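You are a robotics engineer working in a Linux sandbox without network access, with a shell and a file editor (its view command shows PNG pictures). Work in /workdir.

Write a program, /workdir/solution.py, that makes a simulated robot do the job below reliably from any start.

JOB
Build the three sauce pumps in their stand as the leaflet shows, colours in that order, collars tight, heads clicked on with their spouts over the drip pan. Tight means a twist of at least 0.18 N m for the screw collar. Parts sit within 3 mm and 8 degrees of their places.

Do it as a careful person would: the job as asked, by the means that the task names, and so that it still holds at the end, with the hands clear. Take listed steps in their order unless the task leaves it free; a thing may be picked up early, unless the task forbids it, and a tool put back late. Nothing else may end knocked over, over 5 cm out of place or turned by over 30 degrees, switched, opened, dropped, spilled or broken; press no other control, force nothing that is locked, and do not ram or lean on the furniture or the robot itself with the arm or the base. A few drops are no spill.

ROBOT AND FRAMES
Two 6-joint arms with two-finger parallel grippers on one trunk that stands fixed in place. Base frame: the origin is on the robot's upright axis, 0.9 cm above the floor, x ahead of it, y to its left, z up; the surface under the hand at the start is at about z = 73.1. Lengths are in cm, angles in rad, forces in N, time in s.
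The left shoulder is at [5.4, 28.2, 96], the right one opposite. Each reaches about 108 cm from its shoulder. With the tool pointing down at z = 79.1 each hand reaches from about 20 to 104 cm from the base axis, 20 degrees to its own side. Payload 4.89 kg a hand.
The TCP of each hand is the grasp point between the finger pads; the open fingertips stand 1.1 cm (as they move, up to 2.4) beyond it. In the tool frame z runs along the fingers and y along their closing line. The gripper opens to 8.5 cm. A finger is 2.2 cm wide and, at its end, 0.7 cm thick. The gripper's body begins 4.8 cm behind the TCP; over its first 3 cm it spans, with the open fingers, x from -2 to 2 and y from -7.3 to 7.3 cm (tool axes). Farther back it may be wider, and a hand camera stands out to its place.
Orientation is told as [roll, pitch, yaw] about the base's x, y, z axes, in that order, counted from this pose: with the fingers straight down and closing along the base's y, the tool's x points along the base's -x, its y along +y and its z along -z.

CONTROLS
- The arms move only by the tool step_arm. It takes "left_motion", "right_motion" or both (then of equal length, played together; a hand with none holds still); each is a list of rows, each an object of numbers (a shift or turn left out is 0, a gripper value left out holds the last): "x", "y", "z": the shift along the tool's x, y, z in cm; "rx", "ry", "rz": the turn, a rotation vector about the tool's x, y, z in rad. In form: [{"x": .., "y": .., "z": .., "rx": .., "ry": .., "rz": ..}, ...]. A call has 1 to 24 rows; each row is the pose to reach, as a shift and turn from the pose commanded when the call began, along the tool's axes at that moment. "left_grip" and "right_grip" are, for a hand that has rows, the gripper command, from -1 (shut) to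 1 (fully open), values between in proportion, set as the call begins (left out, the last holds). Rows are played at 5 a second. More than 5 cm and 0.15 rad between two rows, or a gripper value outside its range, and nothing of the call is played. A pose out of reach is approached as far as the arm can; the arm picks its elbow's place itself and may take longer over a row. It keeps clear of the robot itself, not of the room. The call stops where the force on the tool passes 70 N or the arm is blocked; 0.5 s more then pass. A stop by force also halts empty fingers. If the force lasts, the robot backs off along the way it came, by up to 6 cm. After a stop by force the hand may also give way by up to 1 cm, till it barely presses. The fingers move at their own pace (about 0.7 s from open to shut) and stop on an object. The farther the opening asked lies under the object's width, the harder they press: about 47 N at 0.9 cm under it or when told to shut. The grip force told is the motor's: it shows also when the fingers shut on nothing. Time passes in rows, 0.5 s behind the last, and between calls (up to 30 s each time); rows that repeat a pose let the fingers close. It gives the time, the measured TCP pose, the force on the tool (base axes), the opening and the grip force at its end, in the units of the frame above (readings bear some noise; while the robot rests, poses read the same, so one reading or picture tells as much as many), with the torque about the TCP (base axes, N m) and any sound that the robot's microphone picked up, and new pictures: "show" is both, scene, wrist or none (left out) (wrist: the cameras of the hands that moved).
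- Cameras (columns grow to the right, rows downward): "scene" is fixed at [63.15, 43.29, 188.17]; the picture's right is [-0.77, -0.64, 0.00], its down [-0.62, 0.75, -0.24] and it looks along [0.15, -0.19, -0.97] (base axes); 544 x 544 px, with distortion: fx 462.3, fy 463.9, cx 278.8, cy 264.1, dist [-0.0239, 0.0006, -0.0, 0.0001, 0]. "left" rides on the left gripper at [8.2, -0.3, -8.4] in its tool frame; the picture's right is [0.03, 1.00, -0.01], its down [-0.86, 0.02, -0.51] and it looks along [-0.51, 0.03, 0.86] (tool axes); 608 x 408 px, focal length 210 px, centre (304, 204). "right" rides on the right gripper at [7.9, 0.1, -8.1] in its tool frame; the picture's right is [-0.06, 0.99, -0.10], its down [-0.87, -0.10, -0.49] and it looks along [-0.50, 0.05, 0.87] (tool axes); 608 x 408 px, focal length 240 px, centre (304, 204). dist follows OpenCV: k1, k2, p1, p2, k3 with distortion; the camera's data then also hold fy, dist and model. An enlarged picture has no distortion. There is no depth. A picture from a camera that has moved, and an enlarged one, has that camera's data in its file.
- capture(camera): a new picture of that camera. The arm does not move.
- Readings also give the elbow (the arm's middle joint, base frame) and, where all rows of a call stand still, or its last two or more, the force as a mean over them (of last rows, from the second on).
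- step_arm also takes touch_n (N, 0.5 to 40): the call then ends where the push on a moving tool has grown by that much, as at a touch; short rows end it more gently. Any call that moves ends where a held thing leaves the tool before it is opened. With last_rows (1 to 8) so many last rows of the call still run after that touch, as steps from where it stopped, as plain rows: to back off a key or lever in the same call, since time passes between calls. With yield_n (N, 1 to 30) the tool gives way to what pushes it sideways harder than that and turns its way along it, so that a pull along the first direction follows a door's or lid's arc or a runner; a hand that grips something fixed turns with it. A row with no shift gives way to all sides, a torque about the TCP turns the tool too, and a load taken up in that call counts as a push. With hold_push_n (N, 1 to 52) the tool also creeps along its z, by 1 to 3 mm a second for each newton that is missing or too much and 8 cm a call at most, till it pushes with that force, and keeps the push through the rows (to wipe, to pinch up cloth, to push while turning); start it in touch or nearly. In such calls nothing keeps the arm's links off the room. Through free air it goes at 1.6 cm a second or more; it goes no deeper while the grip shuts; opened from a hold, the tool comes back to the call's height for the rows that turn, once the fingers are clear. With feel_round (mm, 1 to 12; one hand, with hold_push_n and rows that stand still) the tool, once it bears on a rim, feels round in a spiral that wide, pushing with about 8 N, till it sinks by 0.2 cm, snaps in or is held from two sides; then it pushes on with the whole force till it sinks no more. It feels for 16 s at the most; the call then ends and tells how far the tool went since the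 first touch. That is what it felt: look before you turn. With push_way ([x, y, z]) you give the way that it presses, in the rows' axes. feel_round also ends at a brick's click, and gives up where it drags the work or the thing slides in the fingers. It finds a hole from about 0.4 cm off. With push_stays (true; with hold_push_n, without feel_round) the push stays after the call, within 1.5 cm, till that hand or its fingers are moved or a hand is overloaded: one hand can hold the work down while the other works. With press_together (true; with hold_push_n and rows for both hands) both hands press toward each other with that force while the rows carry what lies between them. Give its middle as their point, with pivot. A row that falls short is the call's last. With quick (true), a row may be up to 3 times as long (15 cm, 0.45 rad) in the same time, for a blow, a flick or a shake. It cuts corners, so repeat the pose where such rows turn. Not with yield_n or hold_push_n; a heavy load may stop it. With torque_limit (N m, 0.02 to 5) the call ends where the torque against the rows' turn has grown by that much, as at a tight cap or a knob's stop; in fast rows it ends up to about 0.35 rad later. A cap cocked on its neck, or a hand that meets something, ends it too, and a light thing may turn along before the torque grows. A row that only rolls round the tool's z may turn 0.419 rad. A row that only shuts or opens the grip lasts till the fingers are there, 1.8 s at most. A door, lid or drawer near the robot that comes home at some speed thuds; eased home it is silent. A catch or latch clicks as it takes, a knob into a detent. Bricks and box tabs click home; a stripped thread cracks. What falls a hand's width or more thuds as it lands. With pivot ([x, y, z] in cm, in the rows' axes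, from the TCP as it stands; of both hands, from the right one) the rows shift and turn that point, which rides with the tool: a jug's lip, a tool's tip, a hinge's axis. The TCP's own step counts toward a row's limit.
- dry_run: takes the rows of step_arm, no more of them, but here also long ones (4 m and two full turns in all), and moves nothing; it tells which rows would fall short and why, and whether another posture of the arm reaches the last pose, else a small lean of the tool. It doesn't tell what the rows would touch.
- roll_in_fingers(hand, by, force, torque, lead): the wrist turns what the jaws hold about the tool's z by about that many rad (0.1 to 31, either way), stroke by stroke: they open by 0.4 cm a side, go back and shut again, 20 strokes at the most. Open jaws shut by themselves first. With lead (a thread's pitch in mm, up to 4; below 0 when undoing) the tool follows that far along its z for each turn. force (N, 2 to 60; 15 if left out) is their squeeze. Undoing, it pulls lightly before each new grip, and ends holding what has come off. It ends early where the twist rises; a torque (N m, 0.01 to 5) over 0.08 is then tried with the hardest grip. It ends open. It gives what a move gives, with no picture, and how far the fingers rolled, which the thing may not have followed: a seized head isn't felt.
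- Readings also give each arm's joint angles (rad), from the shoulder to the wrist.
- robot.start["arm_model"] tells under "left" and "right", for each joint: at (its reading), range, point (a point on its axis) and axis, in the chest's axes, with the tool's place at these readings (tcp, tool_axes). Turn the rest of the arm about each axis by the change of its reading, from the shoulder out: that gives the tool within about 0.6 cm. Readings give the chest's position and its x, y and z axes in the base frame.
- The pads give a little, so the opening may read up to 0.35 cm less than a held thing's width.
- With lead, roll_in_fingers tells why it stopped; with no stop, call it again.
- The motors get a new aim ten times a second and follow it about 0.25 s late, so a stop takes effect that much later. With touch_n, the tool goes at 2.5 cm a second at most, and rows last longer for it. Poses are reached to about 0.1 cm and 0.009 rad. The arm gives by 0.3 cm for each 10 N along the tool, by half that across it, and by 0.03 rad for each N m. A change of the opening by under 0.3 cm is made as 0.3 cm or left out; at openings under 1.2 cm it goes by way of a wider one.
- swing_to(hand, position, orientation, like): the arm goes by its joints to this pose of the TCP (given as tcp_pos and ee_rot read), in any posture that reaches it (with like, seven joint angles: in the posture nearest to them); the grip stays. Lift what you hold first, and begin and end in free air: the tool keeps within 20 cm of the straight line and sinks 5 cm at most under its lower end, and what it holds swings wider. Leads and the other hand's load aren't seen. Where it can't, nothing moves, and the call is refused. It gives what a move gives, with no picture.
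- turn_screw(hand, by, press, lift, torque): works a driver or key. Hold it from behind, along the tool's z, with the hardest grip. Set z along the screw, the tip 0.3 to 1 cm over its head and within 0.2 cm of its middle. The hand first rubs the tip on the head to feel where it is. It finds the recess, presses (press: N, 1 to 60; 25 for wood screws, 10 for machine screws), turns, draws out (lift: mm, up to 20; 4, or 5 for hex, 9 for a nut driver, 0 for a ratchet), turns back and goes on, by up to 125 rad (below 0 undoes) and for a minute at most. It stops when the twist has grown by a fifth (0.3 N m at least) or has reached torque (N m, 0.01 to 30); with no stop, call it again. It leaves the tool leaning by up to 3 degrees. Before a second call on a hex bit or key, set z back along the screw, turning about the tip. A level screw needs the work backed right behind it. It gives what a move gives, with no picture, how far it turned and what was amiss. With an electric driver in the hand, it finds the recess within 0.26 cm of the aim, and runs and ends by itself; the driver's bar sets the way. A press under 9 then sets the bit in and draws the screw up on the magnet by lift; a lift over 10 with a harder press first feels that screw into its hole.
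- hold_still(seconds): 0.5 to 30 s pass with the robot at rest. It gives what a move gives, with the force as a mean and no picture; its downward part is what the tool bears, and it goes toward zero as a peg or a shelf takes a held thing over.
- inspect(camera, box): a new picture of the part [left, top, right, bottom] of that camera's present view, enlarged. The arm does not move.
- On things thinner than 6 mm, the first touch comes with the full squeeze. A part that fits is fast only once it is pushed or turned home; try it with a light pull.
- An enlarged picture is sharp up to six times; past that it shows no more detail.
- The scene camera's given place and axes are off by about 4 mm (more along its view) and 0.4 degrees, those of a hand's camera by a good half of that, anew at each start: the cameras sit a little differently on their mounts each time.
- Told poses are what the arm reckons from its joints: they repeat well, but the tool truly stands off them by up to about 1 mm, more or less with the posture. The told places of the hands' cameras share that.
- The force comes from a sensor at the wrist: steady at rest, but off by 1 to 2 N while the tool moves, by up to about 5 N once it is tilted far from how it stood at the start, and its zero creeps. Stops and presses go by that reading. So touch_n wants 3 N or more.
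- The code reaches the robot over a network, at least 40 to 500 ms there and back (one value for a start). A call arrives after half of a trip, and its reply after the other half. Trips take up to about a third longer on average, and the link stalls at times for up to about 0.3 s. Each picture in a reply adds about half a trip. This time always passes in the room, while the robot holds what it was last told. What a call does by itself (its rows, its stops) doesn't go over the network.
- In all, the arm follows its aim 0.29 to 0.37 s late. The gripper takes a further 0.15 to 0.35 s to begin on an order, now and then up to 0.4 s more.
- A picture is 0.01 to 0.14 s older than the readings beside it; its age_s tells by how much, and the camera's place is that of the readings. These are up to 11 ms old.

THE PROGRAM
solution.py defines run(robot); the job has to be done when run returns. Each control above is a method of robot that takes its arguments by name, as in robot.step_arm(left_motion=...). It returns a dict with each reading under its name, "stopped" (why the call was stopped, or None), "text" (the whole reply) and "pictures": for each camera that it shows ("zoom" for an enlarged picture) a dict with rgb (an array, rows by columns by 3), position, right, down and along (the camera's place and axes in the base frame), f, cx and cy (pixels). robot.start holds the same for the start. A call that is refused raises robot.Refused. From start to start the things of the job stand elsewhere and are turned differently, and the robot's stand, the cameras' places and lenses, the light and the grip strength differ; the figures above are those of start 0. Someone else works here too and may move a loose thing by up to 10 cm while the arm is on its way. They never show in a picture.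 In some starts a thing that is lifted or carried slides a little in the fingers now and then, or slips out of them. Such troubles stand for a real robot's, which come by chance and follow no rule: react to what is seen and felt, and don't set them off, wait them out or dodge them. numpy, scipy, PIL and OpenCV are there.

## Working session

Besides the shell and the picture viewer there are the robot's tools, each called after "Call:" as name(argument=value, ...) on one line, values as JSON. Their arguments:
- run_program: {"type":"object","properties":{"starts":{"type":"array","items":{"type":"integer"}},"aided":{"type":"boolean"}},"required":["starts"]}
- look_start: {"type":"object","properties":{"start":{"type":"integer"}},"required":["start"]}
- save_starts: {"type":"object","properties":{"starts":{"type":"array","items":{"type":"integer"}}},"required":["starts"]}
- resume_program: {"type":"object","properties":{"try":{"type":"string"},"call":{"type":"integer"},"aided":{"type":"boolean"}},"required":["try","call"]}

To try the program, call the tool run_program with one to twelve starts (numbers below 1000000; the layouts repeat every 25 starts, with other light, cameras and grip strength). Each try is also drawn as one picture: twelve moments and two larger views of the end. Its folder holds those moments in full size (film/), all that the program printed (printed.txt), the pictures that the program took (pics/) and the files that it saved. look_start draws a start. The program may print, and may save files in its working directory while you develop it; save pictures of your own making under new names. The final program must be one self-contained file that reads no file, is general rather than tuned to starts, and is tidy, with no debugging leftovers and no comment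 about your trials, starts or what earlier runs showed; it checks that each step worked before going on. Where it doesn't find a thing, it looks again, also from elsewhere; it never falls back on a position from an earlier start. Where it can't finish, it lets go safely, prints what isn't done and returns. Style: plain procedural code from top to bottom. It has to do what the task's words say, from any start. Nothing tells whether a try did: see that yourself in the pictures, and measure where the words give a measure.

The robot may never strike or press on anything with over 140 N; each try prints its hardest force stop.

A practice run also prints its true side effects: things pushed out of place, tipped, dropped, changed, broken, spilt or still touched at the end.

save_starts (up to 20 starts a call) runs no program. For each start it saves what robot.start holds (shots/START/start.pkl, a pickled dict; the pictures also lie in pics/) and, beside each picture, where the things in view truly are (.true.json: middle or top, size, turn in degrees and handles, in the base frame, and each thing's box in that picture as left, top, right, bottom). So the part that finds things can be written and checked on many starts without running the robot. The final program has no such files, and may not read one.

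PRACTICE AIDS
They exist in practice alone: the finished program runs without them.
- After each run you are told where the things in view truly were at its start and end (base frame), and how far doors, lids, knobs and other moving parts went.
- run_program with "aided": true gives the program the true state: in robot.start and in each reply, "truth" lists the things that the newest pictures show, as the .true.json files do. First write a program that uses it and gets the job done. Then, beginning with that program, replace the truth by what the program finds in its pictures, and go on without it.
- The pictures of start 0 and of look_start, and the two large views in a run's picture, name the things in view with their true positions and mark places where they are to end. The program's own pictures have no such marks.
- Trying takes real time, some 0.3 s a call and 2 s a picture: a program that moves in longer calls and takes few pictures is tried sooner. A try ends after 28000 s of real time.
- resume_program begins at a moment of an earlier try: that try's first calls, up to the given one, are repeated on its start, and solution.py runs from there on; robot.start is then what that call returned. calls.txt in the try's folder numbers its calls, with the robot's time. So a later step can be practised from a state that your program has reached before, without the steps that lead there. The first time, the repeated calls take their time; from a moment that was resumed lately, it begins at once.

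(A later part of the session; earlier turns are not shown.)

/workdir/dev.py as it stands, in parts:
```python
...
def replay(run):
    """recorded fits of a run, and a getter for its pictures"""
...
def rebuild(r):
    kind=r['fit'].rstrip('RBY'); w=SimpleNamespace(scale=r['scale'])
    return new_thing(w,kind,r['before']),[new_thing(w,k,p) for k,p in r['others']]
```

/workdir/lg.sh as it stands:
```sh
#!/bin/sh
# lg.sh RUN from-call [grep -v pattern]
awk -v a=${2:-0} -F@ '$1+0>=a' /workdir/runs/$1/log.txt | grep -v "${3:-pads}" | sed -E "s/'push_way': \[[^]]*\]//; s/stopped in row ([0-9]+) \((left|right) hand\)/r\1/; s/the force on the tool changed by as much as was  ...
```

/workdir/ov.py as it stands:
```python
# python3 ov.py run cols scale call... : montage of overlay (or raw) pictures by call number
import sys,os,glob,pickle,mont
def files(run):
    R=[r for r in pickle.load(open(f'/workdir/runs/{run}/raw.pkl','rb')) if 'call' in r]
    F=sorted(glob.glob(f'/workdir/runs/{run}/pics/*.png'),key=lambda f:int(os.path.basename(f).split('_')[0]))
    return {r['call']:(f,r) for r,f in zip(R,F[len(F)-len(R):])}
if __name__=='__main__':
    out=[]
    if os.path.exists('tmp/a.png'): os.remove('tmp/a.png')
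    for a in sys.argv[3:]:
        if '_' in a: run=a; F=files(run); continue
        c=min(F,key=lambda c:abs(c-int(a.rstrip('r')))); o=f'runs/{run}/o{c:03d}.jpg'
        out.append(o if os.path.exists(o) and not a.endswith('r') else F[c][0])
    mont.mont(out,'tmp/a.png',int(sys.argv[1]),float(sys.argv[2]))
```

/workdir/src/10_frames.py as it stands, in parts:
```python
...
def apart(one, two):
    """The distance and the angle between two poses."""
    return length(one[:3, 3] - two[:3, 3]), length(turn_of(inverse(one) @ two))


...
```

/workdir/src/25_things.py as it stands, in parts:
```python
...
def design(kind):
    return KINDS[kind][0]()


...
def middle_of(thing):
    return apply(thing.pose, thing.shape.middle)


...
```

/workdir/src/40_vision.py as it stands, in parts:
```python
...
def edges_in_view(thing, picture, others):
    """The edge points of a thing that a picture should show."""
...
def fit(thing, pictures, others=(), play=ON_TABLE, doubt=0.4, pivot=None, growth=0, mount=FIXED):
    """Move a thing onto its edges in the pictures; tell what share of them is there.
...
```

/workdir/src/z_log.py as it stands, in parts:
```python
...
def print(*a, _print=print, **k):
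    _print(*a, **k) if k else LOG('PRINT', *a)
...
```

Call:
run_program(starts=[0,1,2,4,5,7,8,9])

```text
start 0: the program ran to its end; ended at 743 s after 265 calls; force stops 0; side effects: none; picture: runs/014_start0/film.png
truly, at the start (base frame, cm): pump stand middle [90.2, 24.9, 75.5], turned 123.0 degrees; pump bottle middle [73.8, 72.5, 78.5], turned 102.0 degrees; pump barrel middle [106.5, 48.8, 74.1], turned 92.0 degrees; pump plunger middle [94.0, 61.5, 77.2], turned 73.0 degrees; name plate middle [95.6, -13.0, 75.7], turned -76.0 degrees; pump bottle middle [72.3, 53.9, 78.5], turned 16.0 degrees; pump barrel middle [79.6, 59.5, 74.1], turned 140.0 degrees; pump plunger middle [91.9, 56.6, 77.2], turned 16.0 degrees; name plate middle [92.5, -14.5, 75.7], turned -75.0 degrees; pump bottle middle [71.8, 40.8, 78.5], turned -34.0 degrees; pump barrel middle [82.5, 45.8, 74.1], turned -178.0 degrees; pump plunger middle [89.8, 51.7, 77.2], turned 37.0 degrees; name plate middle [89.3, -15.4, 75.7], turned -75.0 degrees; drip pan middle [71.1, 23.9, 74.1], turned -93.0 degrees; screw collar middle [64.9, -1.9, 74.6], turned -111.0 degrees; pump head middle [91.1, 5.5, 74.4], turned 80.0 degrees
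truly, at the end (base frame, cm): pump stand middle [72.0, 20.0, 75.5], turned -90.0 degrees; pump bottle middle [73.8, 72.5, 78.5], turned 102.0 degrees; pump barrel middle [106.5, 48.8, 74.1], turned 92.0 degrees; pump plunger middle [94.0, 61.5, 77.2], turned 73.0 degrees; name plate middle [71.9, 27.7, 77.6], turned -90.0 degrees; pump bottle middle [72.3, 53.9, 78.5], turned 16.0 degrees; pump barrel middle [79.6, 59.5, 74.1], turned 140.0 degrees; pump plunger middle [91.9, 56.6, 77.2], turned 16.0 degrees; name plate middle [92.5, -14.5, 75.7], turned -75.0 degrees; pump bottle middle [71.8, 40.8, 78.5], turned -34.0 degrees; pump barrel middle [82.5, 45.8, 74.1], turned -178.0 degrees; pump plunger middle [89.8, 51.7, 77.2], turned 37.0 degrees; name plate middle [89.2, -15.4, 75.7], turned -75.0 degrees; drip pan middle [72.0, -6.0, 74.1], turned -90.0 degrees; screw collar middle [64.9, -1.9, 74.6], turned -111.0 degrees; pump head middle [91.1, 5.5, 74.4], turned 80.0 degrees

start 1: the program ran to its end; ended at 1568 s after 508 calls; force stops 0; side effects: none; picture: runs/014_start1/film.png
truly, at the start (base frame, cm): pump stand middle [91.8, 26.1, 75.5], turned -90.0 degrees; pump bottle middle [88.6, 71.6, 78.5], turned -11.0 degrees; pump barrel middle [71.5, 77.1, 74.1], turned 67.0 degrees; pump plunger middle [83.0, 58.1, 77.2], turned 122.0 degrees; name plate middle [91.5, -8.4, 75.7], turned -107.0 degrees; pump bottle middle [63.2, 76.6, 78.5], turned 34.0 degrees; pump barrel middle [96.5, 51.1, 74.1], turned 18.0 degrees; pump plunger middle [80.1, 53.6, 77.2], turned -144.0 degrees; name plate middle [88.3, -7.3, 75.7], turned -107.0 degrees; pump bottle middle [77.4, 34.3, 78.5], turned -161.0 degrees; pump barrel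 middle [66.8, 57.3, 74.1], turned 20.0 degrees; pump plunger middle [77.3, 49.0, 77.2], turned -170.0 degrees; name plate middle [85.3, -5.3, 75.7], turned -107.0 degrees; drip pan middle [63.7, 30.3, 74.1], turned 100.0 degrees; screw collar middle [70.0, -14.3, 74.6], turned -81.0 degrees; pump head middle [91.9, 4.2, 74.4], turned -121.0 degrees
truly, at the end (base frame, cm): pump stand middle [83.9, 25.9, 75.5], turned -90.0 degrees; pump bottle middle [87.5, 33.7, 79.3], turned -1.0 degrees; pump plunger middle [87.4, 18.1, 86.4], turned 148.0 degrees; name plate middle [83.9, 33.7, 77.7], turned -90.0 degrees; pump bottle middle [87.4, 25.9, 79.3], turned -1.0 degrees; pump plunger middle [87.4, 25.9, 86.4], turned -116.0 degrees; name plate middle [83.9, 26.0, 77.7], turned -90.0 degrees; pump bottle middle [87.4, 18.1, 79.3], turned 179.0 degrees; name plate middle [83.8, 18.2, 77.7], turned -91.0 degrees; drip pan middle [79.8, 26.1, 75.2], turned 89.0 degrees; screw collar middle [87.5, 33.6, 85.0], turned 177.0 degrees; pump head middle [84.5, 33.7, 90.1], turned -90.0 degrees; screw collar middle [87.4, 25.9, 85.0], turned 34.0 degrees; pump head middle [84.4, 25.9, 90.1], turned -90.0 degrees; screw collar middle [87.4, 18.1, 85.0], turned -25.0 degrees; pump head middle [84.4, 18.0, 90.1], turned -89.0 degrees

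start 2: the program ran to its end; ended at 829 s after 285 calls; force stops 0; side effects: none; picture: runs/014_start2/film.png
truly, at the start (base frame, cm): pump stand middle [92.6, 22.1, 77.3], turned -94.0 degrees; pump bottle middle [81.0, 54.6, 80.2], turned -84.0 degrees; pump barrel middle [98.7, 59.1, 75.8], turned -107.0 degrees; pump plunger middle [89.0, 49.6, 78.9], turned -81.0 degrees; name plate middle [97.7, -26.0, 77.5], turned -119.0 degrees; pump bottle middle [108.0, 38.9, 80.2], turned 127.0 degrees; pump barrel middle [71.1, 47.8, 75.8], turned 89.0 degrees; pump plunger middle [88.6, 44.4, 78.9], turned -17.0 degrees; name plate middle [94.8, -24.4, 77.5], turned -119.0 degrees; pump bottle middle [66.3, 37.2, 80.2], turned 175.0 degrees; pump barrel middle [78.3, 39.5, 75.8], turned -93.0 degrees; pump plunger middle [88.2, 39.2, 78.9], turned -123.0 degrees; name plate middle [91.9, -22.7, 77.5], turned -119.0 degrees; drip pan middle [71.3, 19.9, 75.9], turned 91.0 degrees; screw collar middle [73.6, -20.9, 76.4], turned -36.0 degrees; pump head middle [65.9, -7.4, 76.2], turned 172.0 degrees
truly, at the end (base frame, cm): pump stand middle [76.0, 18.0, 77.3], turned -90.0 degrees; pump bottle middle [81.0, 54.6, 80.2], turned -84.0 degrees; pump barrel middle [98.7, 59.1, 75.8], turned -107.0 degrees; pump plunger middle [89.0, 49.6, 78.9], turned -81.0 degrees; name plate middle [75.9, 25.6, 79.3], turned -90.0 degrees; pump bottle middle [108.0, 38.9, 80.2], turned 127.0 degrees; pump barrel middle [71.1, 47.8, 75.8], turned 89.0 degrees; pump plunger middle [88.6, 44.4, 78.9], turned -17.0 degrees; name plate middle [75.8, 18.0, 79.4], turned -90.0 degrees; pump bottle middle [66.3, 37.2, 80.2], turned 175.0 degrees; pump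 barrel middle [78.3, 39.5, 75.8], turned -93.0 degrees; pump plunger middle [88.2, 39.2, 78.9], turned -123.0 degrees; name plate middle [75.8, 10.5, 79.4], turned -90.0 degrees; drip pan middle [78.5, 11.3, 80.6], turned 90.0 degrees; screw collar middle [73.6, -20.9, 76.4], turned -36.0 degrees; pump head middle [65.9, -7.4, 76.2], turned 172.0 degrees

start 4: the program ran to its end; ended at 1359 s after 466 calls; force stops 0; side effects: none; picture: runs/014_start4/film.png
truly, at the start (base frame, cm): pump stand middle [83.1, 28.3, 76.0], turned 105.0 degrees; pump bottle middle [69.3, 71.6, 78.8], turned -87.0 degrees; pump barrel middle [60.7, 57.8, 74.5], turned -19.0 degrees; pump plunger middle [82.5, 58.6, 77.6], turned 175.0 degrees; name plate middle [88.5, -14.0, 76.1], turned -67.0 degrees; pump bottle middle [61.0, 39.6, 78.8], turned -90.0 degrees; pump barrel middle [71.0, 59.2, 74.5], turned 173.0 degrees; pump plunger middle [83.9, 53.6, 77.6], turned -12.0 degrees; name plate middle [91.1, -11.8, 76.1], turned -68.0 degrees; pump bottle middle [69.2, 45.8, 78.8], turned 38.0 degrees; pump barrel middle [74.7, 56.0, 74.5], turned 11.0 degrees; pump plunger middle [85.3, 48.6, 77.6], turned -148.0 degrees; name plate middle [85.4, -15.2, 76.1], turned -67.0 degrees; drip pan middle [66.6, 24.4, 74.5], turned -83.0 degrees; screw collar middle [84.9, 3.3, 75.1], turned -158.0 degrees; pump head middle [74.0, -15.1, 74.9], turned 125.0 degrees
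truly, at the end (base frame, cm): pump stand middle [81.9, 18.0, 76.0], turned -90.0 degrees; pump bottle middle [85.4, 25.6, 79.6], turned -92.0 degrees; pump plunger middle [85.4, 10.4, 86.5], turned 148.0 degrees; name plate middle [81.9, 25.6, 78.0], turned -90.0 degrees; pump bottle middle [85.4, 18.0, 79.6], turned -91.0 degrees; pump plunger middle [85.4, 18.1, 86.5], turned -42.0 degrees; name plate middle [81.9, 18.0, 78.0], turned -90.0 degrees; pump bottle middle [85.4, 10.4, 79.6], turned 0.0 degrees; name plate middle [81.9, 10.5, 78.0], turned -90.0 degrees; drip pan middle [77.7, 18.0, 75.3], turned -90.0 degrees; screw collar middle [85.4, 10.4, 85.2], turned -35.0 degrees; pump head middle [82.5, 25.5, 90.2], turned -89.0 degrees; screw collar middle [85.4, 18.0, 85.2], turned 28.0 degrees; pump head middle [82.5, 18.1, 90.1], turned -90.0 degrees; screw collar middle [85.4, 25.6, 85.2], turned 121.0 degrees; pump head middle [82.5, 10.4, 90.2], turned -90.0 degrees

start 5: the program ran to its end; ended at 1439 s after 460 calls; force stops 0; side effects: none; picture: runs/014_start5/film.png
truly, at the start (base frame, cm): pump stand middle [93.8, 25.8, 76.2], turned 94.0 degrees; pump bottle middle [72.8, 45.3, 79.1], turned 34.0 degrees; pump barrel middle [80.6, 63.9, 74.7], turned 160.0 degrees; pump plunger middle [91.4, 62.3, 77.9], turned 4.0 degrees; name plate middle [88.0, -15.0, 76.4], turned -126.0 degrees; pump bottle middle [96.4, 75.7, 79.1], turned 178.0 degrees; pump barrel middle [93.7, 45.4, 74.7], turned -85.0 degrees; pump plunger middle [91.0, 56.9, 77.9], turned -24.0 degrees; name plate middle [90.7, -17.0, 76.4], turned -126.0 degrees; pump bottle middle [82.8, 53.0, 79.1], turned -163.0 degrees; pump barrel middle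 [79.5, 78.6, 74.7], turned 73.0 degrees; pump plunger middle [90.5, 51.6, 77.9], turned 38.0 degrees; name plate middle [85.2, -13.0, 76.4], turned -126.0 degrees; drip pan middle [77.8, 25.6, 74.7], turned -85.0 degrees; screw collar middle [70.3, -15.0, 75.2], turned -75.0 degrees; pump head middle [68.3, 18.0, 75.0], turned -164.0 degrees
truly, at the end (base frame, cm): pump stand middle [85.9, 28.1, 76.2], turned -90.0 degrees; pump bottle middle [89.5, 35.9, 79.9], turned -1.0 degrees; pump plunger middle [89.5, 20.3, 87.0], turned 6.0 degrees; name plate middle [85.9, 35.9, 78.3], turned -90.0 degrees; pump bottle middle [89.5, 28.1, 79.9], turned 180.0 degrees; pump plunger middle [89.5, 28.1, 87.0], turned -27.0 degrees; name plate middle [85.9, 28.2, 78.3], turned -89.0 degrees; pump bottle middle [89.4, 20.3, 79.9], turned 179.0 degrees; name plate middle [85.8, 20.4, 78.3], turned -90.0 degrees; drip pan middle [81.6, 28.1, 75.5], turned -91.0 degrees; screw collar middle [89.5, 35.9, 85.7], turned 20.0 degrees; pump head middle [86.5, 35.9, 90.9], turned -90.0 degrees; screw collar middle [89.4, 20.3, 85.7], turned -3.0 degrees; pump head middle [86.5, 28.1, 90.8], turned -90.0 degrees; screw collar middle [89.5, 28.1, 85.7], turned 111.0 degrees; pump head middle [86.4, 20.3, 90.8], turned -91.0 degrees

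start 7: the program ran to its end; ended at 1435 s after 517 calls; force stops 0; side effects: none; picture: runs/014_start7/film.png
truly, at the start (base frame, cm): pump stand middle [86.7, 22.9, 77.4], turned 15.0 degrees; pump bottle middle [72.7, 56.2, 80.4], turned -124.0 degrees; pump barrel middle [96.8, 53.9, 76.1], turned -49.0 degrees; pump plunger middle [87.3, 58.3, 79.1], turned -80.0 degrees; name plate middle [95.4, -12.5, 77.6], turned -80.0 degrees; pump bottle middle [87.3, 71.2, 80.4], turned 4.0 degrees; pump barrel middle [90.6, 63.7, 75.9], turned -111.0 degrees; pump plunger middle [86.9, 52.9, 79.1], turned 165.0 degrees; name plate middle [91.9, -13.1, 77.6], turned -80.0 degrees; pump bottle middle [83.6, 36.9, 80.4], turned -66.0 degrees; pump barrel middle [106.1, 47.2, 75.9], turned 60.0 degrees; pump plunger middle [86.5, 47.4, 79.1], turned 23.0 degrees; name plate middle [88.5, -13.7, 77.6], turned -80.0 degrees; drip pan middle [66.5, 17.0, 75.9], turned -93.0 degrees; screw collar middle [65.2, -8.7, 76.4], turned 68.0 degrees; pump head middle [75.6, -10.7, 76.2], turned -78.0 degrees
truly, at the end (base frame, cm): pump stand middle [82.0, 15.8, 77.4], turned -90.0 degrees; pump bottle middle [85.5, 23.8, 81.2], turned 179.0 degrees; pump barrel middle [85.6, 7.9, 82.7], turned 53.0 degrees; pump plunger middle [85.6, 7.9, 88.4], turned -121.0 degrees; name plate middle [81.9, 23.8, 79.5], turned -90.0 degrees; pump bottle middle [85.6, 15.8, 81.2], turned 2.0 degrees; pump plunger middle [85.6, 15.8, 88.4], turned 153.0 degrees; name plate middle [81.9, 15.9, 79.5], turned -90.0 degrees; pump bottle middle [85.6, 7.9, 81.2], turned -90.0 degrees; pump plunger middle [85.5, 23.8, 88.4], turned 25.0 degrees; name plate middle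 [82.0, 8.0, 79.5], turned -90.0 degrees; drip pan middle [77.7, 15.8, 76.7], turned -90.0 degrees; screw collar middle [85.5, 23.8, 87.0], turned 164.0 degrees; pump head middle [86.5, -3.3, 76.2], turned 60.0 degrees; screw collar middle [85.6, 15.8, 87.0], turned -130.0 degrees; pump head middle [97.4, 4.9, 76.2], turned -109.0 degrees

start 8: the program ran to its end; ended at 372 s after 132 calls; force stops 0; side effects: none; picture: runs/014_start8/film.png
truly, at the start (base frame, cm): pump stand middle [87.9, 16.5, 76.9], turned -94.0 degrees; pump bottle middle [66.4, 42.3, 79.7], turned -100.0 degrees; pump barrel middle [75.4, 40.1, 75.5], turned -12.0 degrees; pump plunger middle [90.2, 50.6, 78.5], turned 141.0 degrees; name plate middle [91.7, -18.5, 77.1], turned -104.0 degrees; pump bottle middle [69.8, 53.5, 79.7], turned -109.0 degrees; pump barrel middle [84.0, 56.1, 75.5], turned -119.0 degrees; pump plunger middle [87.5, 46.2, 78.5], turned -161.0 degrees; name plate middle [95.0, -18.8, 77.1], turned -104.0 degrees; pump bottle middle [64.2, -4.9, 79.7], turned -87.0 degrees; pump barrel middle [61.9, 49.4, 75.5], turned 101.0 degrees; pump plunger middle [84.8, 41.9, 78.5], turned -130.0 degrees; name plate middle [88.7, -17.2, 77.1], turned -104.0 degrees; drip pan middle [69.1, 15.5, 75.5], turned -65.0 degrees; screw collar middle [77.9, -7.9, 76.0], turned 133.0 degrees; pump head middle [81.9, -3.1, 75.8], turned 82.0 degrees
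truly, at the end (base frame, cm): pump stand middle [87.9, 16.5, 76.9], turned -94.0 degrees; pump bottle middle [66.4, 42.3, 79.7], turned -100.0 degrees; pump barrel middle [75.4, 40.1, 75.5], turned -12.0 degrees; pump plunger middle [90.2, 50.6, 78.5], turned 141.0 degrees; name plate middle [91.7, -18.5, 77.1], turned -104.0 degrees; pump bottle middle [69.8, 53.5, 79.7], turned -109.0 degrees; pump barrel middle [84.0, 56.1, 75.5], turned -119.0 degrees; pump plunger middle [87.5, 46.2, 78.5], turned -161.0 degrees; name plate middle [95.0, -18.8, 77.1], turned -104.0 degrees; pump bottle middle [64.2, -4.9, 79.7], turned -87.0 degrees; pump barrel middle [61.9, 49.4, 75.5], turned 101.0 degrees; pump plunger middle [84.8, 41.9, 78.5], turned -130.0 degrees; name plate middle [88.7, -17.2, 77.1], turned -104.0 degrees; drip pan middle [69.1, 15.5, 75.5], turned -65.0 degrees; screw collar middle [77.9, -7.9, 76.0], turned 133.0 degrees; pump head middle [81.9, -3.1, 75.8], turned 82.0 degrees

start 9: the program ran to its end; ended at 375 s after 135 calls; force stops 0; side effects: none; picture: runs/014_start9/film.png
truly, at the start (base frame, cm): pump stand middle [89.7, 17.7, 77.0], turned -77.0 degrees; pump bottle middle [76.5, 59.9, 79.8], turned 126.0 degrees; pump barrel middle [107.1, 52.9, 75.8], turned 88.0 degrees; pump plunger middle [95.6, 53.8, 78.6], turned 66.0 degrees; name plate middle [91.4, -20.1, 77.1], turned -103.0 degrees; pump bottle middle [100.1, 34.4, 79.8], turned 176.0 degrees; pump barrel middle [74.3, 68.3, 75.5], turned 102.0 degrees; pump plunger middle [94.5, 48.8, 78.6], turned -47.0 degrees; name plate middle [88.0, -20.0, 77.1], turned -104.0 degrees; pump bottle middle [98.0, 65.3, 79.8], turned -92.0 degrees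; pump barrel middle [88.1, 36.6, 75.5], turned 100.0 degrees; pump plunger middle [93.5, 43.7, 78.6], turned 116.0 degrees; name plate middle [94.4, -21.6, 77.1], turned -104.0 degrees; drip pan middle [73.4, 30.3, 75.5], turned -86.0 degrees; screw collar middle [85.3, 0.9, 76.1], turned -169.0 degrees; pump head middle [74.2, -17.4, 75.9], turned -68.0 degrees
truly, at the end (base frame, cm): pump stand middle [89.7, 17.7, 77.0], turned -77.0 degrees; pump bottle middle [76.5, 59.9, 79.8], turned 126.0 degrees; pump barrel middle [107.1, 52.9, 75.8], turned 88.0 degrees; pump plunger middle [95.6, 53.8, 78.6], turned 66.0 degrees; name plate middle [91.4, -20.1, 77.1], turned -103.0 degrees; pump bottle middle [100.1, 34.4, 79.8], turned 176.0 degrees; pump barrel middle [74.3, 68.3, 75.5], turned 102.0 degrees; pump plunger middle [94.5, 48.8, 78.6], turned -47.0 degrees; name plate middle [88.0, -20.0, 77.1], turned -104.0 degrees; pump bottle middle [98.0, 65.3, 79.8], turned -92.0 degrees; pump barrel middle [88.1, 36.6, 75.5], turned 100.0 degrees; pump plunger middle [93.5, 43.7, 78.6], turned 116.0 degrees; name plate middle [94.4, -21.6, 77.1], turned -104.0 degrees; drip pan middle [73.4, 30.3, 75.5], turned -86.0 degrees; screw collar middle [85.3, 0.9, 76.1], turned -169.0 degrees; pump head middle [74.2, -17.4, 75.9], turned -68.0 degrees
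```

```bash
cd /workdir; for k in 0 1 2 4 5 7 8 9; do echo "== $k"; grep -E "PRINT|CRASH|cpu|heard: [^s]" runs/014_start$k/log.txt | cut -c1-230; done
```

```text
== 0
128@374 PRINT the plate slipped out of the fingers; trying again
155@446 PRINT the fingers did not get the plate; trying again
169@487 PRINT the plate is not where it was seen; trying again
265@742 CRASH find_all:1173 < find_again:1267 < carry:1424 < build_in:1569 < do_step:1668 < run:1712 < run:1797 RuntimeError: a plate was not found
265@742 cpu 104
== 1
264@723    ~ {} [78.55, 69.42, 92.16] F [-0.8, -0.1, -1.1] M [0.03, -0.09, -0.03] w 0.44 heard: thud | stopped in row 7 (left hand): the held thing left the tool; the commanded pose is now the measured one
264@723 PRINT the barrel slipped out of the fingers; trying again
478@1498 PRINT the head slipped out of the fingers; trying again
508@1568 cpu 139
== 2
199@595 PRINT the pan slipped out of the fingers; trying again
285@829 CRASH find_all:1173 < find_again:1267 < carry:1424 < build_in:1569 < do_step:1668 < run:1712 < run:1797 RuntimeError: a pan was not found
285@829 cpu 105
== 4
325@865 PRINT a plunger is not home; trying again
418@1244 PRINT the head is not where it was seen; trying again
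466@1359 cpu 127
== 5
60@183 PRINT the pan is not where it was seen; trying again
227@646 PRINT the barrel slipped out of the fingers; trying again
460@1439 cpu 138
== 7
276@750 PRINT the barrel is not where it was seen; trying again
358@957 PRINT the collar is not where it was seen; trying again
517@1435 CRASH carry:1425 < build_in:1569 < do_step:1668 < run:1712 < run:1797 RuntimeError: the collar could not be brought to its place
517@1435 cpu 178
== 8
132@371 CRASH find_all:1173 < survey:1206 < run:1707 < run:1797 RuntimeError: a plate was not found
132@371 cpu 67
== 9
135@375 CRASH find_all:1173 < survey:1206 < run:1707 < run:1797 RuntimeError: a plate was not found
135@375 cpu 75
```

```bash
cd /workdir && W=200 ./lg.sh 014_start0 120 | head -42; echo; W=200 ./lg.sh 014_start2 190 | head -16
```

```text
120@351 == checkpoint plate
120@351 PLAN plateR 0s [95.59 -12.96 73.59] t0 y104 right w5.8 take [94.91 -13.13 78.12] t30 y-166 leave [71.19 27.78 80.05] t30 y-180 
123@360 fit plateR 0.77 d [0.15 -0.02 0.06] 0.5deg [95.73 -12.97 73.65] t1 y104 hue -0.00/0.01
126@369 grasped w 5.80/5.79
128@374 ~ {} [78.73, 14.67, 85.05] F [0.1, 0.4, -1.7] M [-0.04, -0.13, -0.03] w 4.32 r12: the held thing left the tool
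128@374 PRINT the plate slipped out of the fingers; trying again
130@379 FIND AGAIN plateR
134@387 fit plateR 0.09 d [-0.07 0.01 -0.04] 1.9deg [79.17 14.77 80.45] t2 y96 hue 0.09/0.01
134@387 fit plateR 0.29 d [-0.65 -0.58 -1.98] 4.9deg [95.24 -13.53 71.67] t5 y106 hue 0.57/0.01
134@387 fit plateR 0.14 d [-0.08 0.1 0.11] 1.8deg [71.81 27.87 75.62] t1 y89 hue nan/0.01
134@387 search plate 0s ([83.13 9.61 73.51] t0 y99, 0.66) 
134@387 found again plateR [83.13 9.61 73.51] t0 y99
134@387 PLAN plateR 0s [83.13 9.61 73.51] t0 y99 left w5.8 take [83.11 9.59 78.23] t0 y-171 leave [71.86 27.78 80.23] t0 y-180 
137@398 fit plateR 0.93 d [0.24 0.04 -0.62] 0.2deg [83.37 9.65 72.9 ] t0 y99 hue 0.05/0.01
140@407 grasped w 5.80/5.79
143@413 held plateR 0.87 d [0.05 0.02 0.49] 0.2deg [71.84 27.8 79.71] t0 y90 hue 0.01/0.01
143@413 fit stand 0.68 d [0.05 -0.04 -0. ] 0.2deg [71.99 20.03 73.06] t0 y-90
145@416 held plateR 0.88 d [-0.03 0. 0.03] 0.1deg [71.87 27.81 80.14] t0 y90 hue 0.01/0.01
145@416 fit stand 0.71 d [-0.02 0.02 -0. ] 0.0deg [71.97 20.04 73.06] t0 y-90
147@424 lowered plateR -0.04
148@426 pushed 5 -0.04 F4 clicks 0
150@432 PLAN plateB 0s [80.44 -2.24 73.59] t3 y6 left w5.8 take [80.43 -1.97 78.3 ] t3 y96 leave [71.91 20.03 80.21] t0 y-180 
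152@436 fit plateB 0.57 d [-1.01 0.07 -0. ] 18.0deg [79.52 -2.78 73.73] t21 y6 hue 0.92/0.81
155@446 PRINT the fingers did not get the plate; trying again
157@451 FIND AGAIN plateB
162@464 fit block 0.07 d [-0.04 -0.01 0. ] 1.1deg [88.56 -10.45 73.07] t0 y106
162@464 FIND AGAIN block
166@476 fit block 0.10 d [-0.2 -0.05 0. ] 1.7deg [88.4 -10.49 73.07] t0 y105
166@476 search block 0s ([92.45 -14.5 73.07] t0 y104, 0.58) 
166@476 found again block [92.45 -14.5 73.07] t0 y104
166@476 found again plateB [83.68 -6.49 73.73] t21 y4
166@476 PLAN plateB 0s [83.68 -6.49 73.73] t21 y4 right w5.8 take [83.55 -5.13 78.21] t6 y-86 leave [71.56 20.03 80.17] t15 y-180 
169@487 fit plateB 0.07 d [-0.13 -0.09 -0. ] 4.1deg [83.6 -6.57 73.73] t21 y8 hue nan/0.81
169@487 PRINT the plate is not where it was seen; trying again
171@492 FIND AGAIN plateB
176@502 fit block 0.66 d [0.11 -0.03 0.01] 0.1deg [92.55 -14.54 73.08] t0 y105
176@502 fit plateB 0.05 d [-0.17 0.22 0.1 ] 2.4deg [83.64 -6.32 73.83] t21 y6 hue 0.82/0.81
176@502 fit plateB 0.05 d [-0.09 0.19 0.08] 2.8deg [83.63 -6.3 73.81] t21 y6 hue 0.82/0.81
176@502 fit plateB 0.01 d [0.05 0.01 -0. ] 0.3deg [71.94 20.05 75.5 ] t0 y-89 hue nan/0.81
176@502 search plate 0s (doubt, [array([90.03, -18.12, 75.63])])
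180@512 search plate 1s (doubt, [array([88.62, -12.57, 75.63])])
185@526 search plate 0s 

191@572 seat plateY 0.79 d [-0.02 0.07 -0.02] 0.2deg [75.84 10.62 77.4 ] t0 y90 hue 0.81/0.80
191@572 seat plateR 0.72 d [-0. 0.11 -0.05] 0.1deg [75.83 25.71 77.38] t0 y90 hue -0.13/-0.16
191@572 seat plateB 0.65 d [0. 0.08 -0.04] 0.2deg [75.85 18.16 77.38] t0 y90 hue 0.45/0.42
192@574 == checkpoint pan
192@574 PLAN pan 0s [86. -6. 75.01] t0 y60 right w0.2 take [83.95 -4.81 78.79] t0 y-120 leave [69.36 18.06 79.54] t0 y-90 
194@579 fit pan 0.88 d [-0.02 0.06 0. ] 0.3deg [85.98 -5.94 75.01] t0 y60
197@589 grasped w 0.29/0.19
199@595 ~ {} [69.33, 18.02, 88.95] F [0.4, -0.9, -1.1] M [0.15, 0.09, -0.01] w 0.0 r12: the held thing left the tool
199@595 PRINT the pan slipped out of the fingers; trying again
201@600 FIND AGAIN pan
205@609 fit pan 0.28 d [0.49 -0.47 -0.79] 6.3deg [72.14 17.62 84.41] t7 y90
205@609 fit pan 0.03 d [-0.38 0.2 -0. ] 2.3deg [85.6 -5.74 75.01] t0 y63
205@609 fit pan 0.24 d [-0.11 -0.2 -0.02] 0.5deg [71.6 17.87 75.73] t1 y90
205@609 search pan 1s 
210@624 search pan 0s 
215@636 search pan 0s 
```

```bash
cd /workdir && python3 ov.py 3 0.8 014_start0 133r 135r 152 167 014_start2 204r 206r
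```

```text
(no output)
```

View /workdir/tmp/a.png

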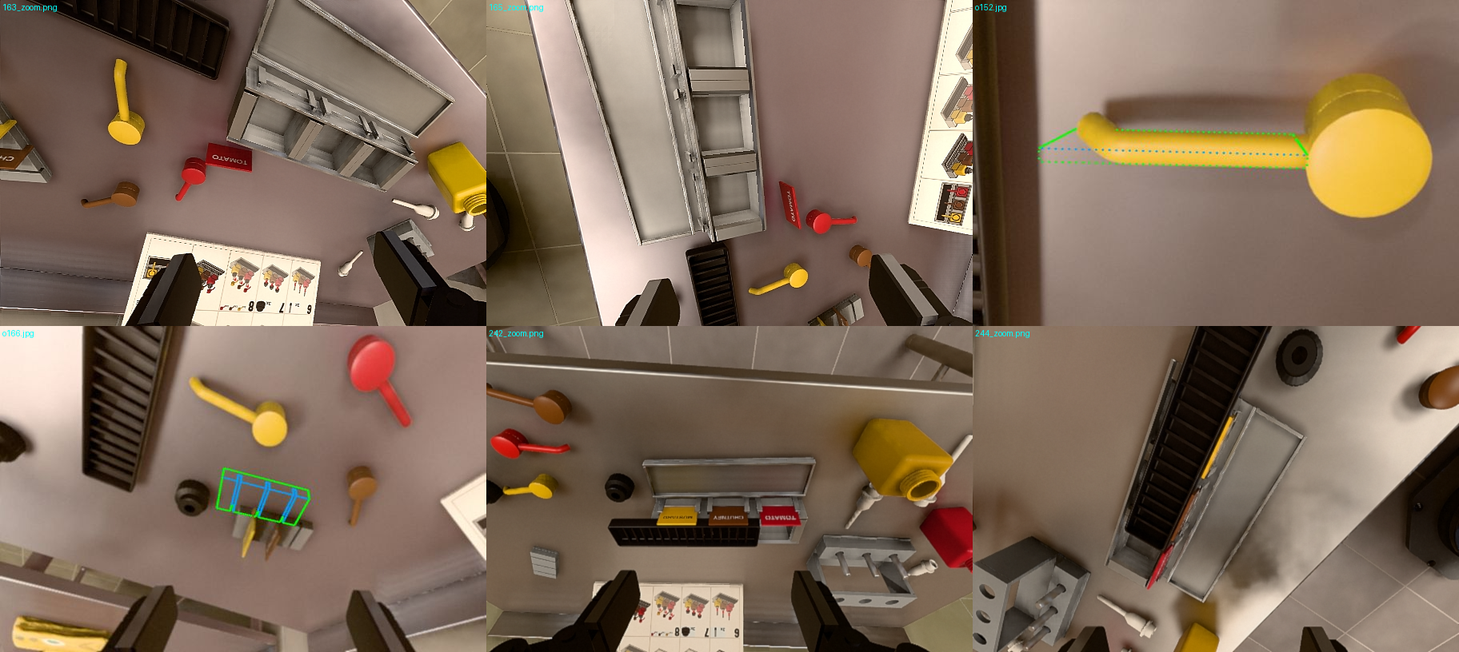

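```bash
cd /workdir && W=170 ./lg.sh 014_start7 388 "grasped\|held" | head -14; echo;  W=150 ./lg.sh 014_start4 285 "grasped\|held\|fit barrel" | head -32; for k in 0 1 2 4 5 7 8 9; do grep -m1 "search plate" runs/014_start$k/log.txt | tr -s ' '| cut -c1-200; done
```

```text
388@1082 fit barrel 0.64 d [-0.07 0.05 0. ] 0.0deg [85.42 15.97 77.17] t0 y-18
390@1091 lowered collar 0.76
391@1094 pushed 8 0.75 F9 clicks 0
394@1153 ~ {hand: left, by: 20, force: 25, torque: 0.3, lead: 3.8} [85.6, 15.84, 87.93] F [-0.4, 1.1, 1.5] M [-0.17, -0.07, -0.01] w 6.04 fingers rolled: 11.153 | strokes
396@1157 PLAN collar 1s [77.93 -17.05 74.91] t0 y0 NONE
396@1157 PLAN headY 2s [72.51 -18.33 74.91] t0 y-19 right w3.1 take [72.51 -18.33 78.11] t0 y-149 leave [76. -2. 78.11] t0 y170 
399@1168 fit headY 0.82 d [0. 0.01 0.01] 0.4deg [72.52 -18.32 74.93] t0 y-20 hue 0.85/0.86
409@1190 PLAN collar 1s [77.93 -17.05 74.91] t0 y0 NONE
409@1190 PLAN headR 3s [78.55 -10.18 74.91] t0 y-77 right w3.1 take [78.55 -10.18 78.11] t0 y153 leave [84. -2. 78.11] t0 y-70 
411@1197 fit headR 0.86 d [-0.03 0.02 0.12] 0.6deg [78.52 -10.16 75.04] t0 y-78 hue 0.01/0.03
421@1221 PLAN collar 1s [77.93 -17.05 74.91] t0 y0 NONE
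421@1221 PLAN headY 2s [76. -2. 74.91] t0 y-60 right w3.1 take [76. -2. 78.11] t0 y-170 leave [76. -4. 78.11] t0 y-170 
423@1229 fit headY 0.85 d [0.06 0.01 0.1 ] 0.2deg [76.05 -1.99 75.02] t0 y-60 hue 0.85/0.86
433@1250 PLAN collar 1s [77.93 -17.05 74.91] t0 y0 NONE

287@772 lowered plunger 2.95
288@775 pushed 14 1.84 F9 clicks 0
289@777 pushed 20 -0.06 F10 clicks 0
290@779 pushed 20 -0.08 F20 clicks 0
292@784 PLAN plunger 1s [83.85 53.66 74.02] t0 y-74 left w1.1 take [83.85 53.66 81.66] t0 y-164 leave [85.34 18.05 90.58] t0 y166 
294@788 fit plunger 0.73 d [0.04 -0.04 0.01] 2.0deg [83.86 53.61 74.03] t0 y-76
301@807 lowered plunger 2.94
302@810 pushed 14 1.95 F10 clicks 0
303@812 pushed 20 0.23 F10 clicks 0
304@814 pushed 20 -0.04 F20 clicks 0
305@816 pushed 20 -0.04 F20 clicks 0
307@821 PLAN plunger 1s [82.41 58.63 74.02] t0 y-74 left w1.1 take [82.41 58.63 81.66] t0 y-164 leave [85.24 10.49 90.57] t0 y166 
309@825 fit plunger 0.76 d [0.06 0.02 0.01] 1.7deg [82.45 58.64 74.03] t0 y-76
316@846 lowered plunger 2.63
317@848 pushed 20 0.33 F7 clicks 0
318@851 pushed 20 -0.04 F20 clicks 0
319@853 pushed 20 -0.05 F19 clicks 0
325@865 seat plunger 0.39 d [-0.02 0.01 -0.06] 0.0deg [85.25 10.54 82.86] t0 y-104
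325@865 seat plunger 0.48 d [0.03 -0.01 -0.11] 0.0deg [85.36 18.07 82.83] t0 y-104
325@865 seat plunger 0.54 d [0.03 0.01 -0.06] 0.1deg [85.47 25.65 82.89] t0 y-89
325@865 PRINT a plunger is not home; trying again
325@865 FIND AGAIN plunger
329@873 fit plunger 0.60 d [-0.11 -0.01 0.13] 0.3deg [85.29 10.5 83.01] t1 y-104
329@873 found again plunger [85.29 10.5 83.01] t1 y-104
329@873 PLAN plunger 0s [85.29 10.5 83.01] t1 y-104 left w1.1 take [85.24 10.55 90.65] t1 y166 leave [85.28 10.52 90.57] t0 y166 
331@878 fit plunger 0.56 d [0. 0.02 -0. ] 0.3deg [85.29 10.54 83. ] t0 y-104
336@890 pushed 20 0.10 F21 clicks 0
342@902 seat plunger 0.49 d [0. 0.02 -0.06] 0.0deg [85.27 10.55 82.86] t0 y-104
342@902 seat plunger 0.52 d [0.03 0.02 -0.04] 0.0deg [85.36 18.1 82.9 ] t0 y-104
342@902 seat plunger 0.55 d [0.03 0.04 -0.02] 0.1deg [85.46 25.67 82.94] t0 y-89
343@904 == checkpoint collar
343@904 PLAN collar 1s [64.49 6.76 73.54] t0 y1 left w3.9 take [64.49 6.76 76.3 ] t0 y151 leave [85.44 25.63 86.42] t0 y-133 
49@113 search plate 0s ('[ 89.38 -15.41 73.76] t2 y105', 0.53) ('doubt', [array([ 95.45, -13.14, 75.73])])
50@109 search plate 0s ('[85.45 -5.31 73.74] t1 y72', 0.59) ('[91.67 -8.38 73.63] t1 y73', 0.55) ('doubt', [array([88.45, -7.2 , 75.64])])
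49@119 search plate 0s ('[ 92.05 -22.75 75.51] t1 y59', 0.58) ('doubt', [array([ 97.6 , -25.86, 77.41])])
49@99 search plate 0s ('[ 85.52 -15.15 74.12] t1 y112', 0.5) ('doubt', [array([ 91.18, -11.78, 76.05])])
49@110 search plate 0s ('[ 85.26 -13.08 74.39] t1 y54', 0.58) ('[ 90.76 -17. 74.29] t0 y54', 0.54) ('doubt', [array([ 87.94, -14.87, 76.28])])
49@102 search plate 0s ('[ 88.67 -13.81 75.59] t1 y99', 0.63) ('[ 95.53 -12.6 75.53] t1 y100', 0.56) ('doubt', [array([ 92.03, -13.2 , 77.57])])
49@117 search plate 0s ('[ 88.87 -17.37 75.15] t2 y76', 0.59) ('doubt', [array([ 94.96, -18.8 , 76.96])])
50@118 search plate 0s ('[ 88.14 -20.21 75.05] t1 y77', 0.55) ('[ 94.5 -21.75 74.98] t1 y77', 0.54) ('doubt', [array([ 91.31, -20.22, 76.94])])
```

```bash
cd /workdir && cat > t7.py <<'E'
from dev import *
for run,c in (('014_start4',418),('014_start7',276),('014_start7',358),('014_start5',60)):
    R,pics,F=replay(run); r=[r for r in R if r['calls']==[c]][0]; old,O=rebuild(r)
    r2=[q for q in R if q['fit']==r['fit'] and q['calls'][0]>c and q['share']>.5 and len(q['calls'])==1][0]; new,_=rebuild(r2); new.pose=r2['pose']
    print(run,r['fit'],middle_of(old).round(1),middle_of(new).round(1),'turn %.0f'%math.degrees(apart(old.pose,new.pose)[1]),end=': ')
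    for k in [k for k in F if k<=c][-22:]:
        P=pics([k]); s=[]
        for t in (old,new):
            p=t.pose; s.append(fit(t,P,O,doubt=.2) if len(edges_in_view(t,P[0],O).points)>25 else -1); t.pose=p
        if max(s)>0: print(k,'%.1f/%.1f'%tuple(s),end=' | ')
    print()
E
python3 t7.py; grep -E "^(41[0-8])" runs/014_start4/calls.txt | cut -c1-100
```

```text
014_start4 headR [ 77.7 -24.3  75.3] [ 69.7 -24.1  75.5] turn 6: 396 0.6/0.0 | 418 0.0/0.7 | 
014_start7 barrel [95.3 52.4 76.3] [94.4 54.7 76.1] turn 7: 203 0.6/-1.0 | 221 0.6/0.3 | 264 0.3/0.1 | 270 0.1/0.7 | 276 0.1/0.7 | 
014_start7 collar [65.2 -8.7 75.9] [ 63.4 -16.4  75.9] turn 1: 301 0.7/-1.0 | 355 0.7/0.0 | 358 0.0/0.6 | 
014_start5 pan [77.7 25.6 74.8] [82.3 29.3 74.8] turn 2: 10 0.7/0.1 | 12 0.8/0.2 | 14 0.8/0.3 | 16 0.8/0.3 | 18 0.7/0.3 | 20 0.5/0.2 | 23 0.8/0.1 | 25 0.8/0.1 | 27 0.7/0.1 | 29 0.7/0.0 | 32 0.7/-1.0 | 39 0.7/0.1 | 42 0.7/0.2 | 44 0.7/0.1 | 47 0.7/0.1 | 49 0.7/0.3 | 60 0.3/0.8 | 
410 1223.4 s step_arm
411 1225.7 s step_arm
412 1228.0 s step_arm
413 1231.2 s step_arm
414 1233.1 s step_arm
415 1236.8 s step_arm
416 1242.3 s step_arm
417 1243.6 s step_arm
418 1243.6 s inspect
```

```bash
cd /workdir && cp -r src old/src_ctx4 && cat > t7.py <<'E'
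from dev import *
for kind in ('head','collar','plunger','barrel'):
    s=design(kind); H=ConvexHull(s.corners); vs=[ConvexHull(c) for c in s.solids]
    com=np.average([np.mean(c,0) for c in s.solids],axis=0,weights=[v.volume for v in vs]); out=set()
    for e in H.equations:
        foot=com-(e[:3]@com+e[3])*e[:3]
        if (H.equations[:,:3]@foot+H.equations[:,3]).max()<1e-4:
            u=-e[:3]; out.add((round(math.acos(u[2]),2),round(math.atan2(u[0],u[1]),2) if kind=='head' else 0,round(-float(e[:3]@com+e[3]),2)))
    print(kind,com.round(2),sorted(out))
E
python3 t7.py; grep -h "fit barrel.* t8" runs/014_*/log.txt | grep -o " t8." | sort | uniq -c; grep -h "held plate" runs/014_start[15]/log.txt | cut -d@ -f1 | tr '\n' ' '
```

```text
head [ 0.03 -0.74  1.56] [(0.0, -0.0, 1.56), (1.53, -3.04, 2.28), (1.53, -1.42, 1.4), (1.53, 1.42, 1.47), (1.53, 3.04, 2.28), (3.02, -0.79, 1.08)]
collar [0.05 0.   1.58] [(0.0, 0, 1.58), (1.57, 0, 2.02), (1.57, 0, 2.03), (1.57, 0, 2.04), (1.57, 0, 2.05), (1.57, 0, 2.06), (1.57, 0, 2.08), (1.57, 0, 2.09), (1.57, 0, 2.1), (1.57, 0, 2.11), (1.57, 0, 2.12), (2.02, 0, 1.9), (2.02, 0, 1.91), (2.02, 0, 1.92), (2.02, 0, 1.93), (2.02, 0, 1.94), (2.02, 0, 1.95), (2.02, 0, 1.96), (2.02, 0, 1.97), (2.02, 0, 1.98), (2.02, 0, 1.99), (2.35, 0, 2.02), (2.35, 0, 2.03), (2.35, 0, 2.04), (2.35, 0, 2.05), (2.35, 0, 2.06), (2.35, 0, 2.07), (2.35, 0, 2.08), (2.35, 0, 2.09), (3.14, 0, 1.52)]
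plunger [ 0.02 -0.    4.16] [(0.0, 0, 4.16), (1.59, 0, 0.64), (1.59, 0, 0.65), (1.59, 0, 0.66), (1.59, 0, 0.67), (1.59, 0, 0.68), (3.14, 0, 3.34)]
barrel [ 0.03 -0.    7.72] [(0.0, 0, 7.72), (1.45, 0, 1.29), (1.45, 0, 1.3), (1.45, 0, 1.31), (1.45, 0, 1.32), (1.45, 0, 1.33), (1.45, 0, 1.34), (3.14, 0, 3.38)]
      9  t83
      8  t84
      2  t85
      1  t88
      2  t89
156 169 182 121 134 147 
```

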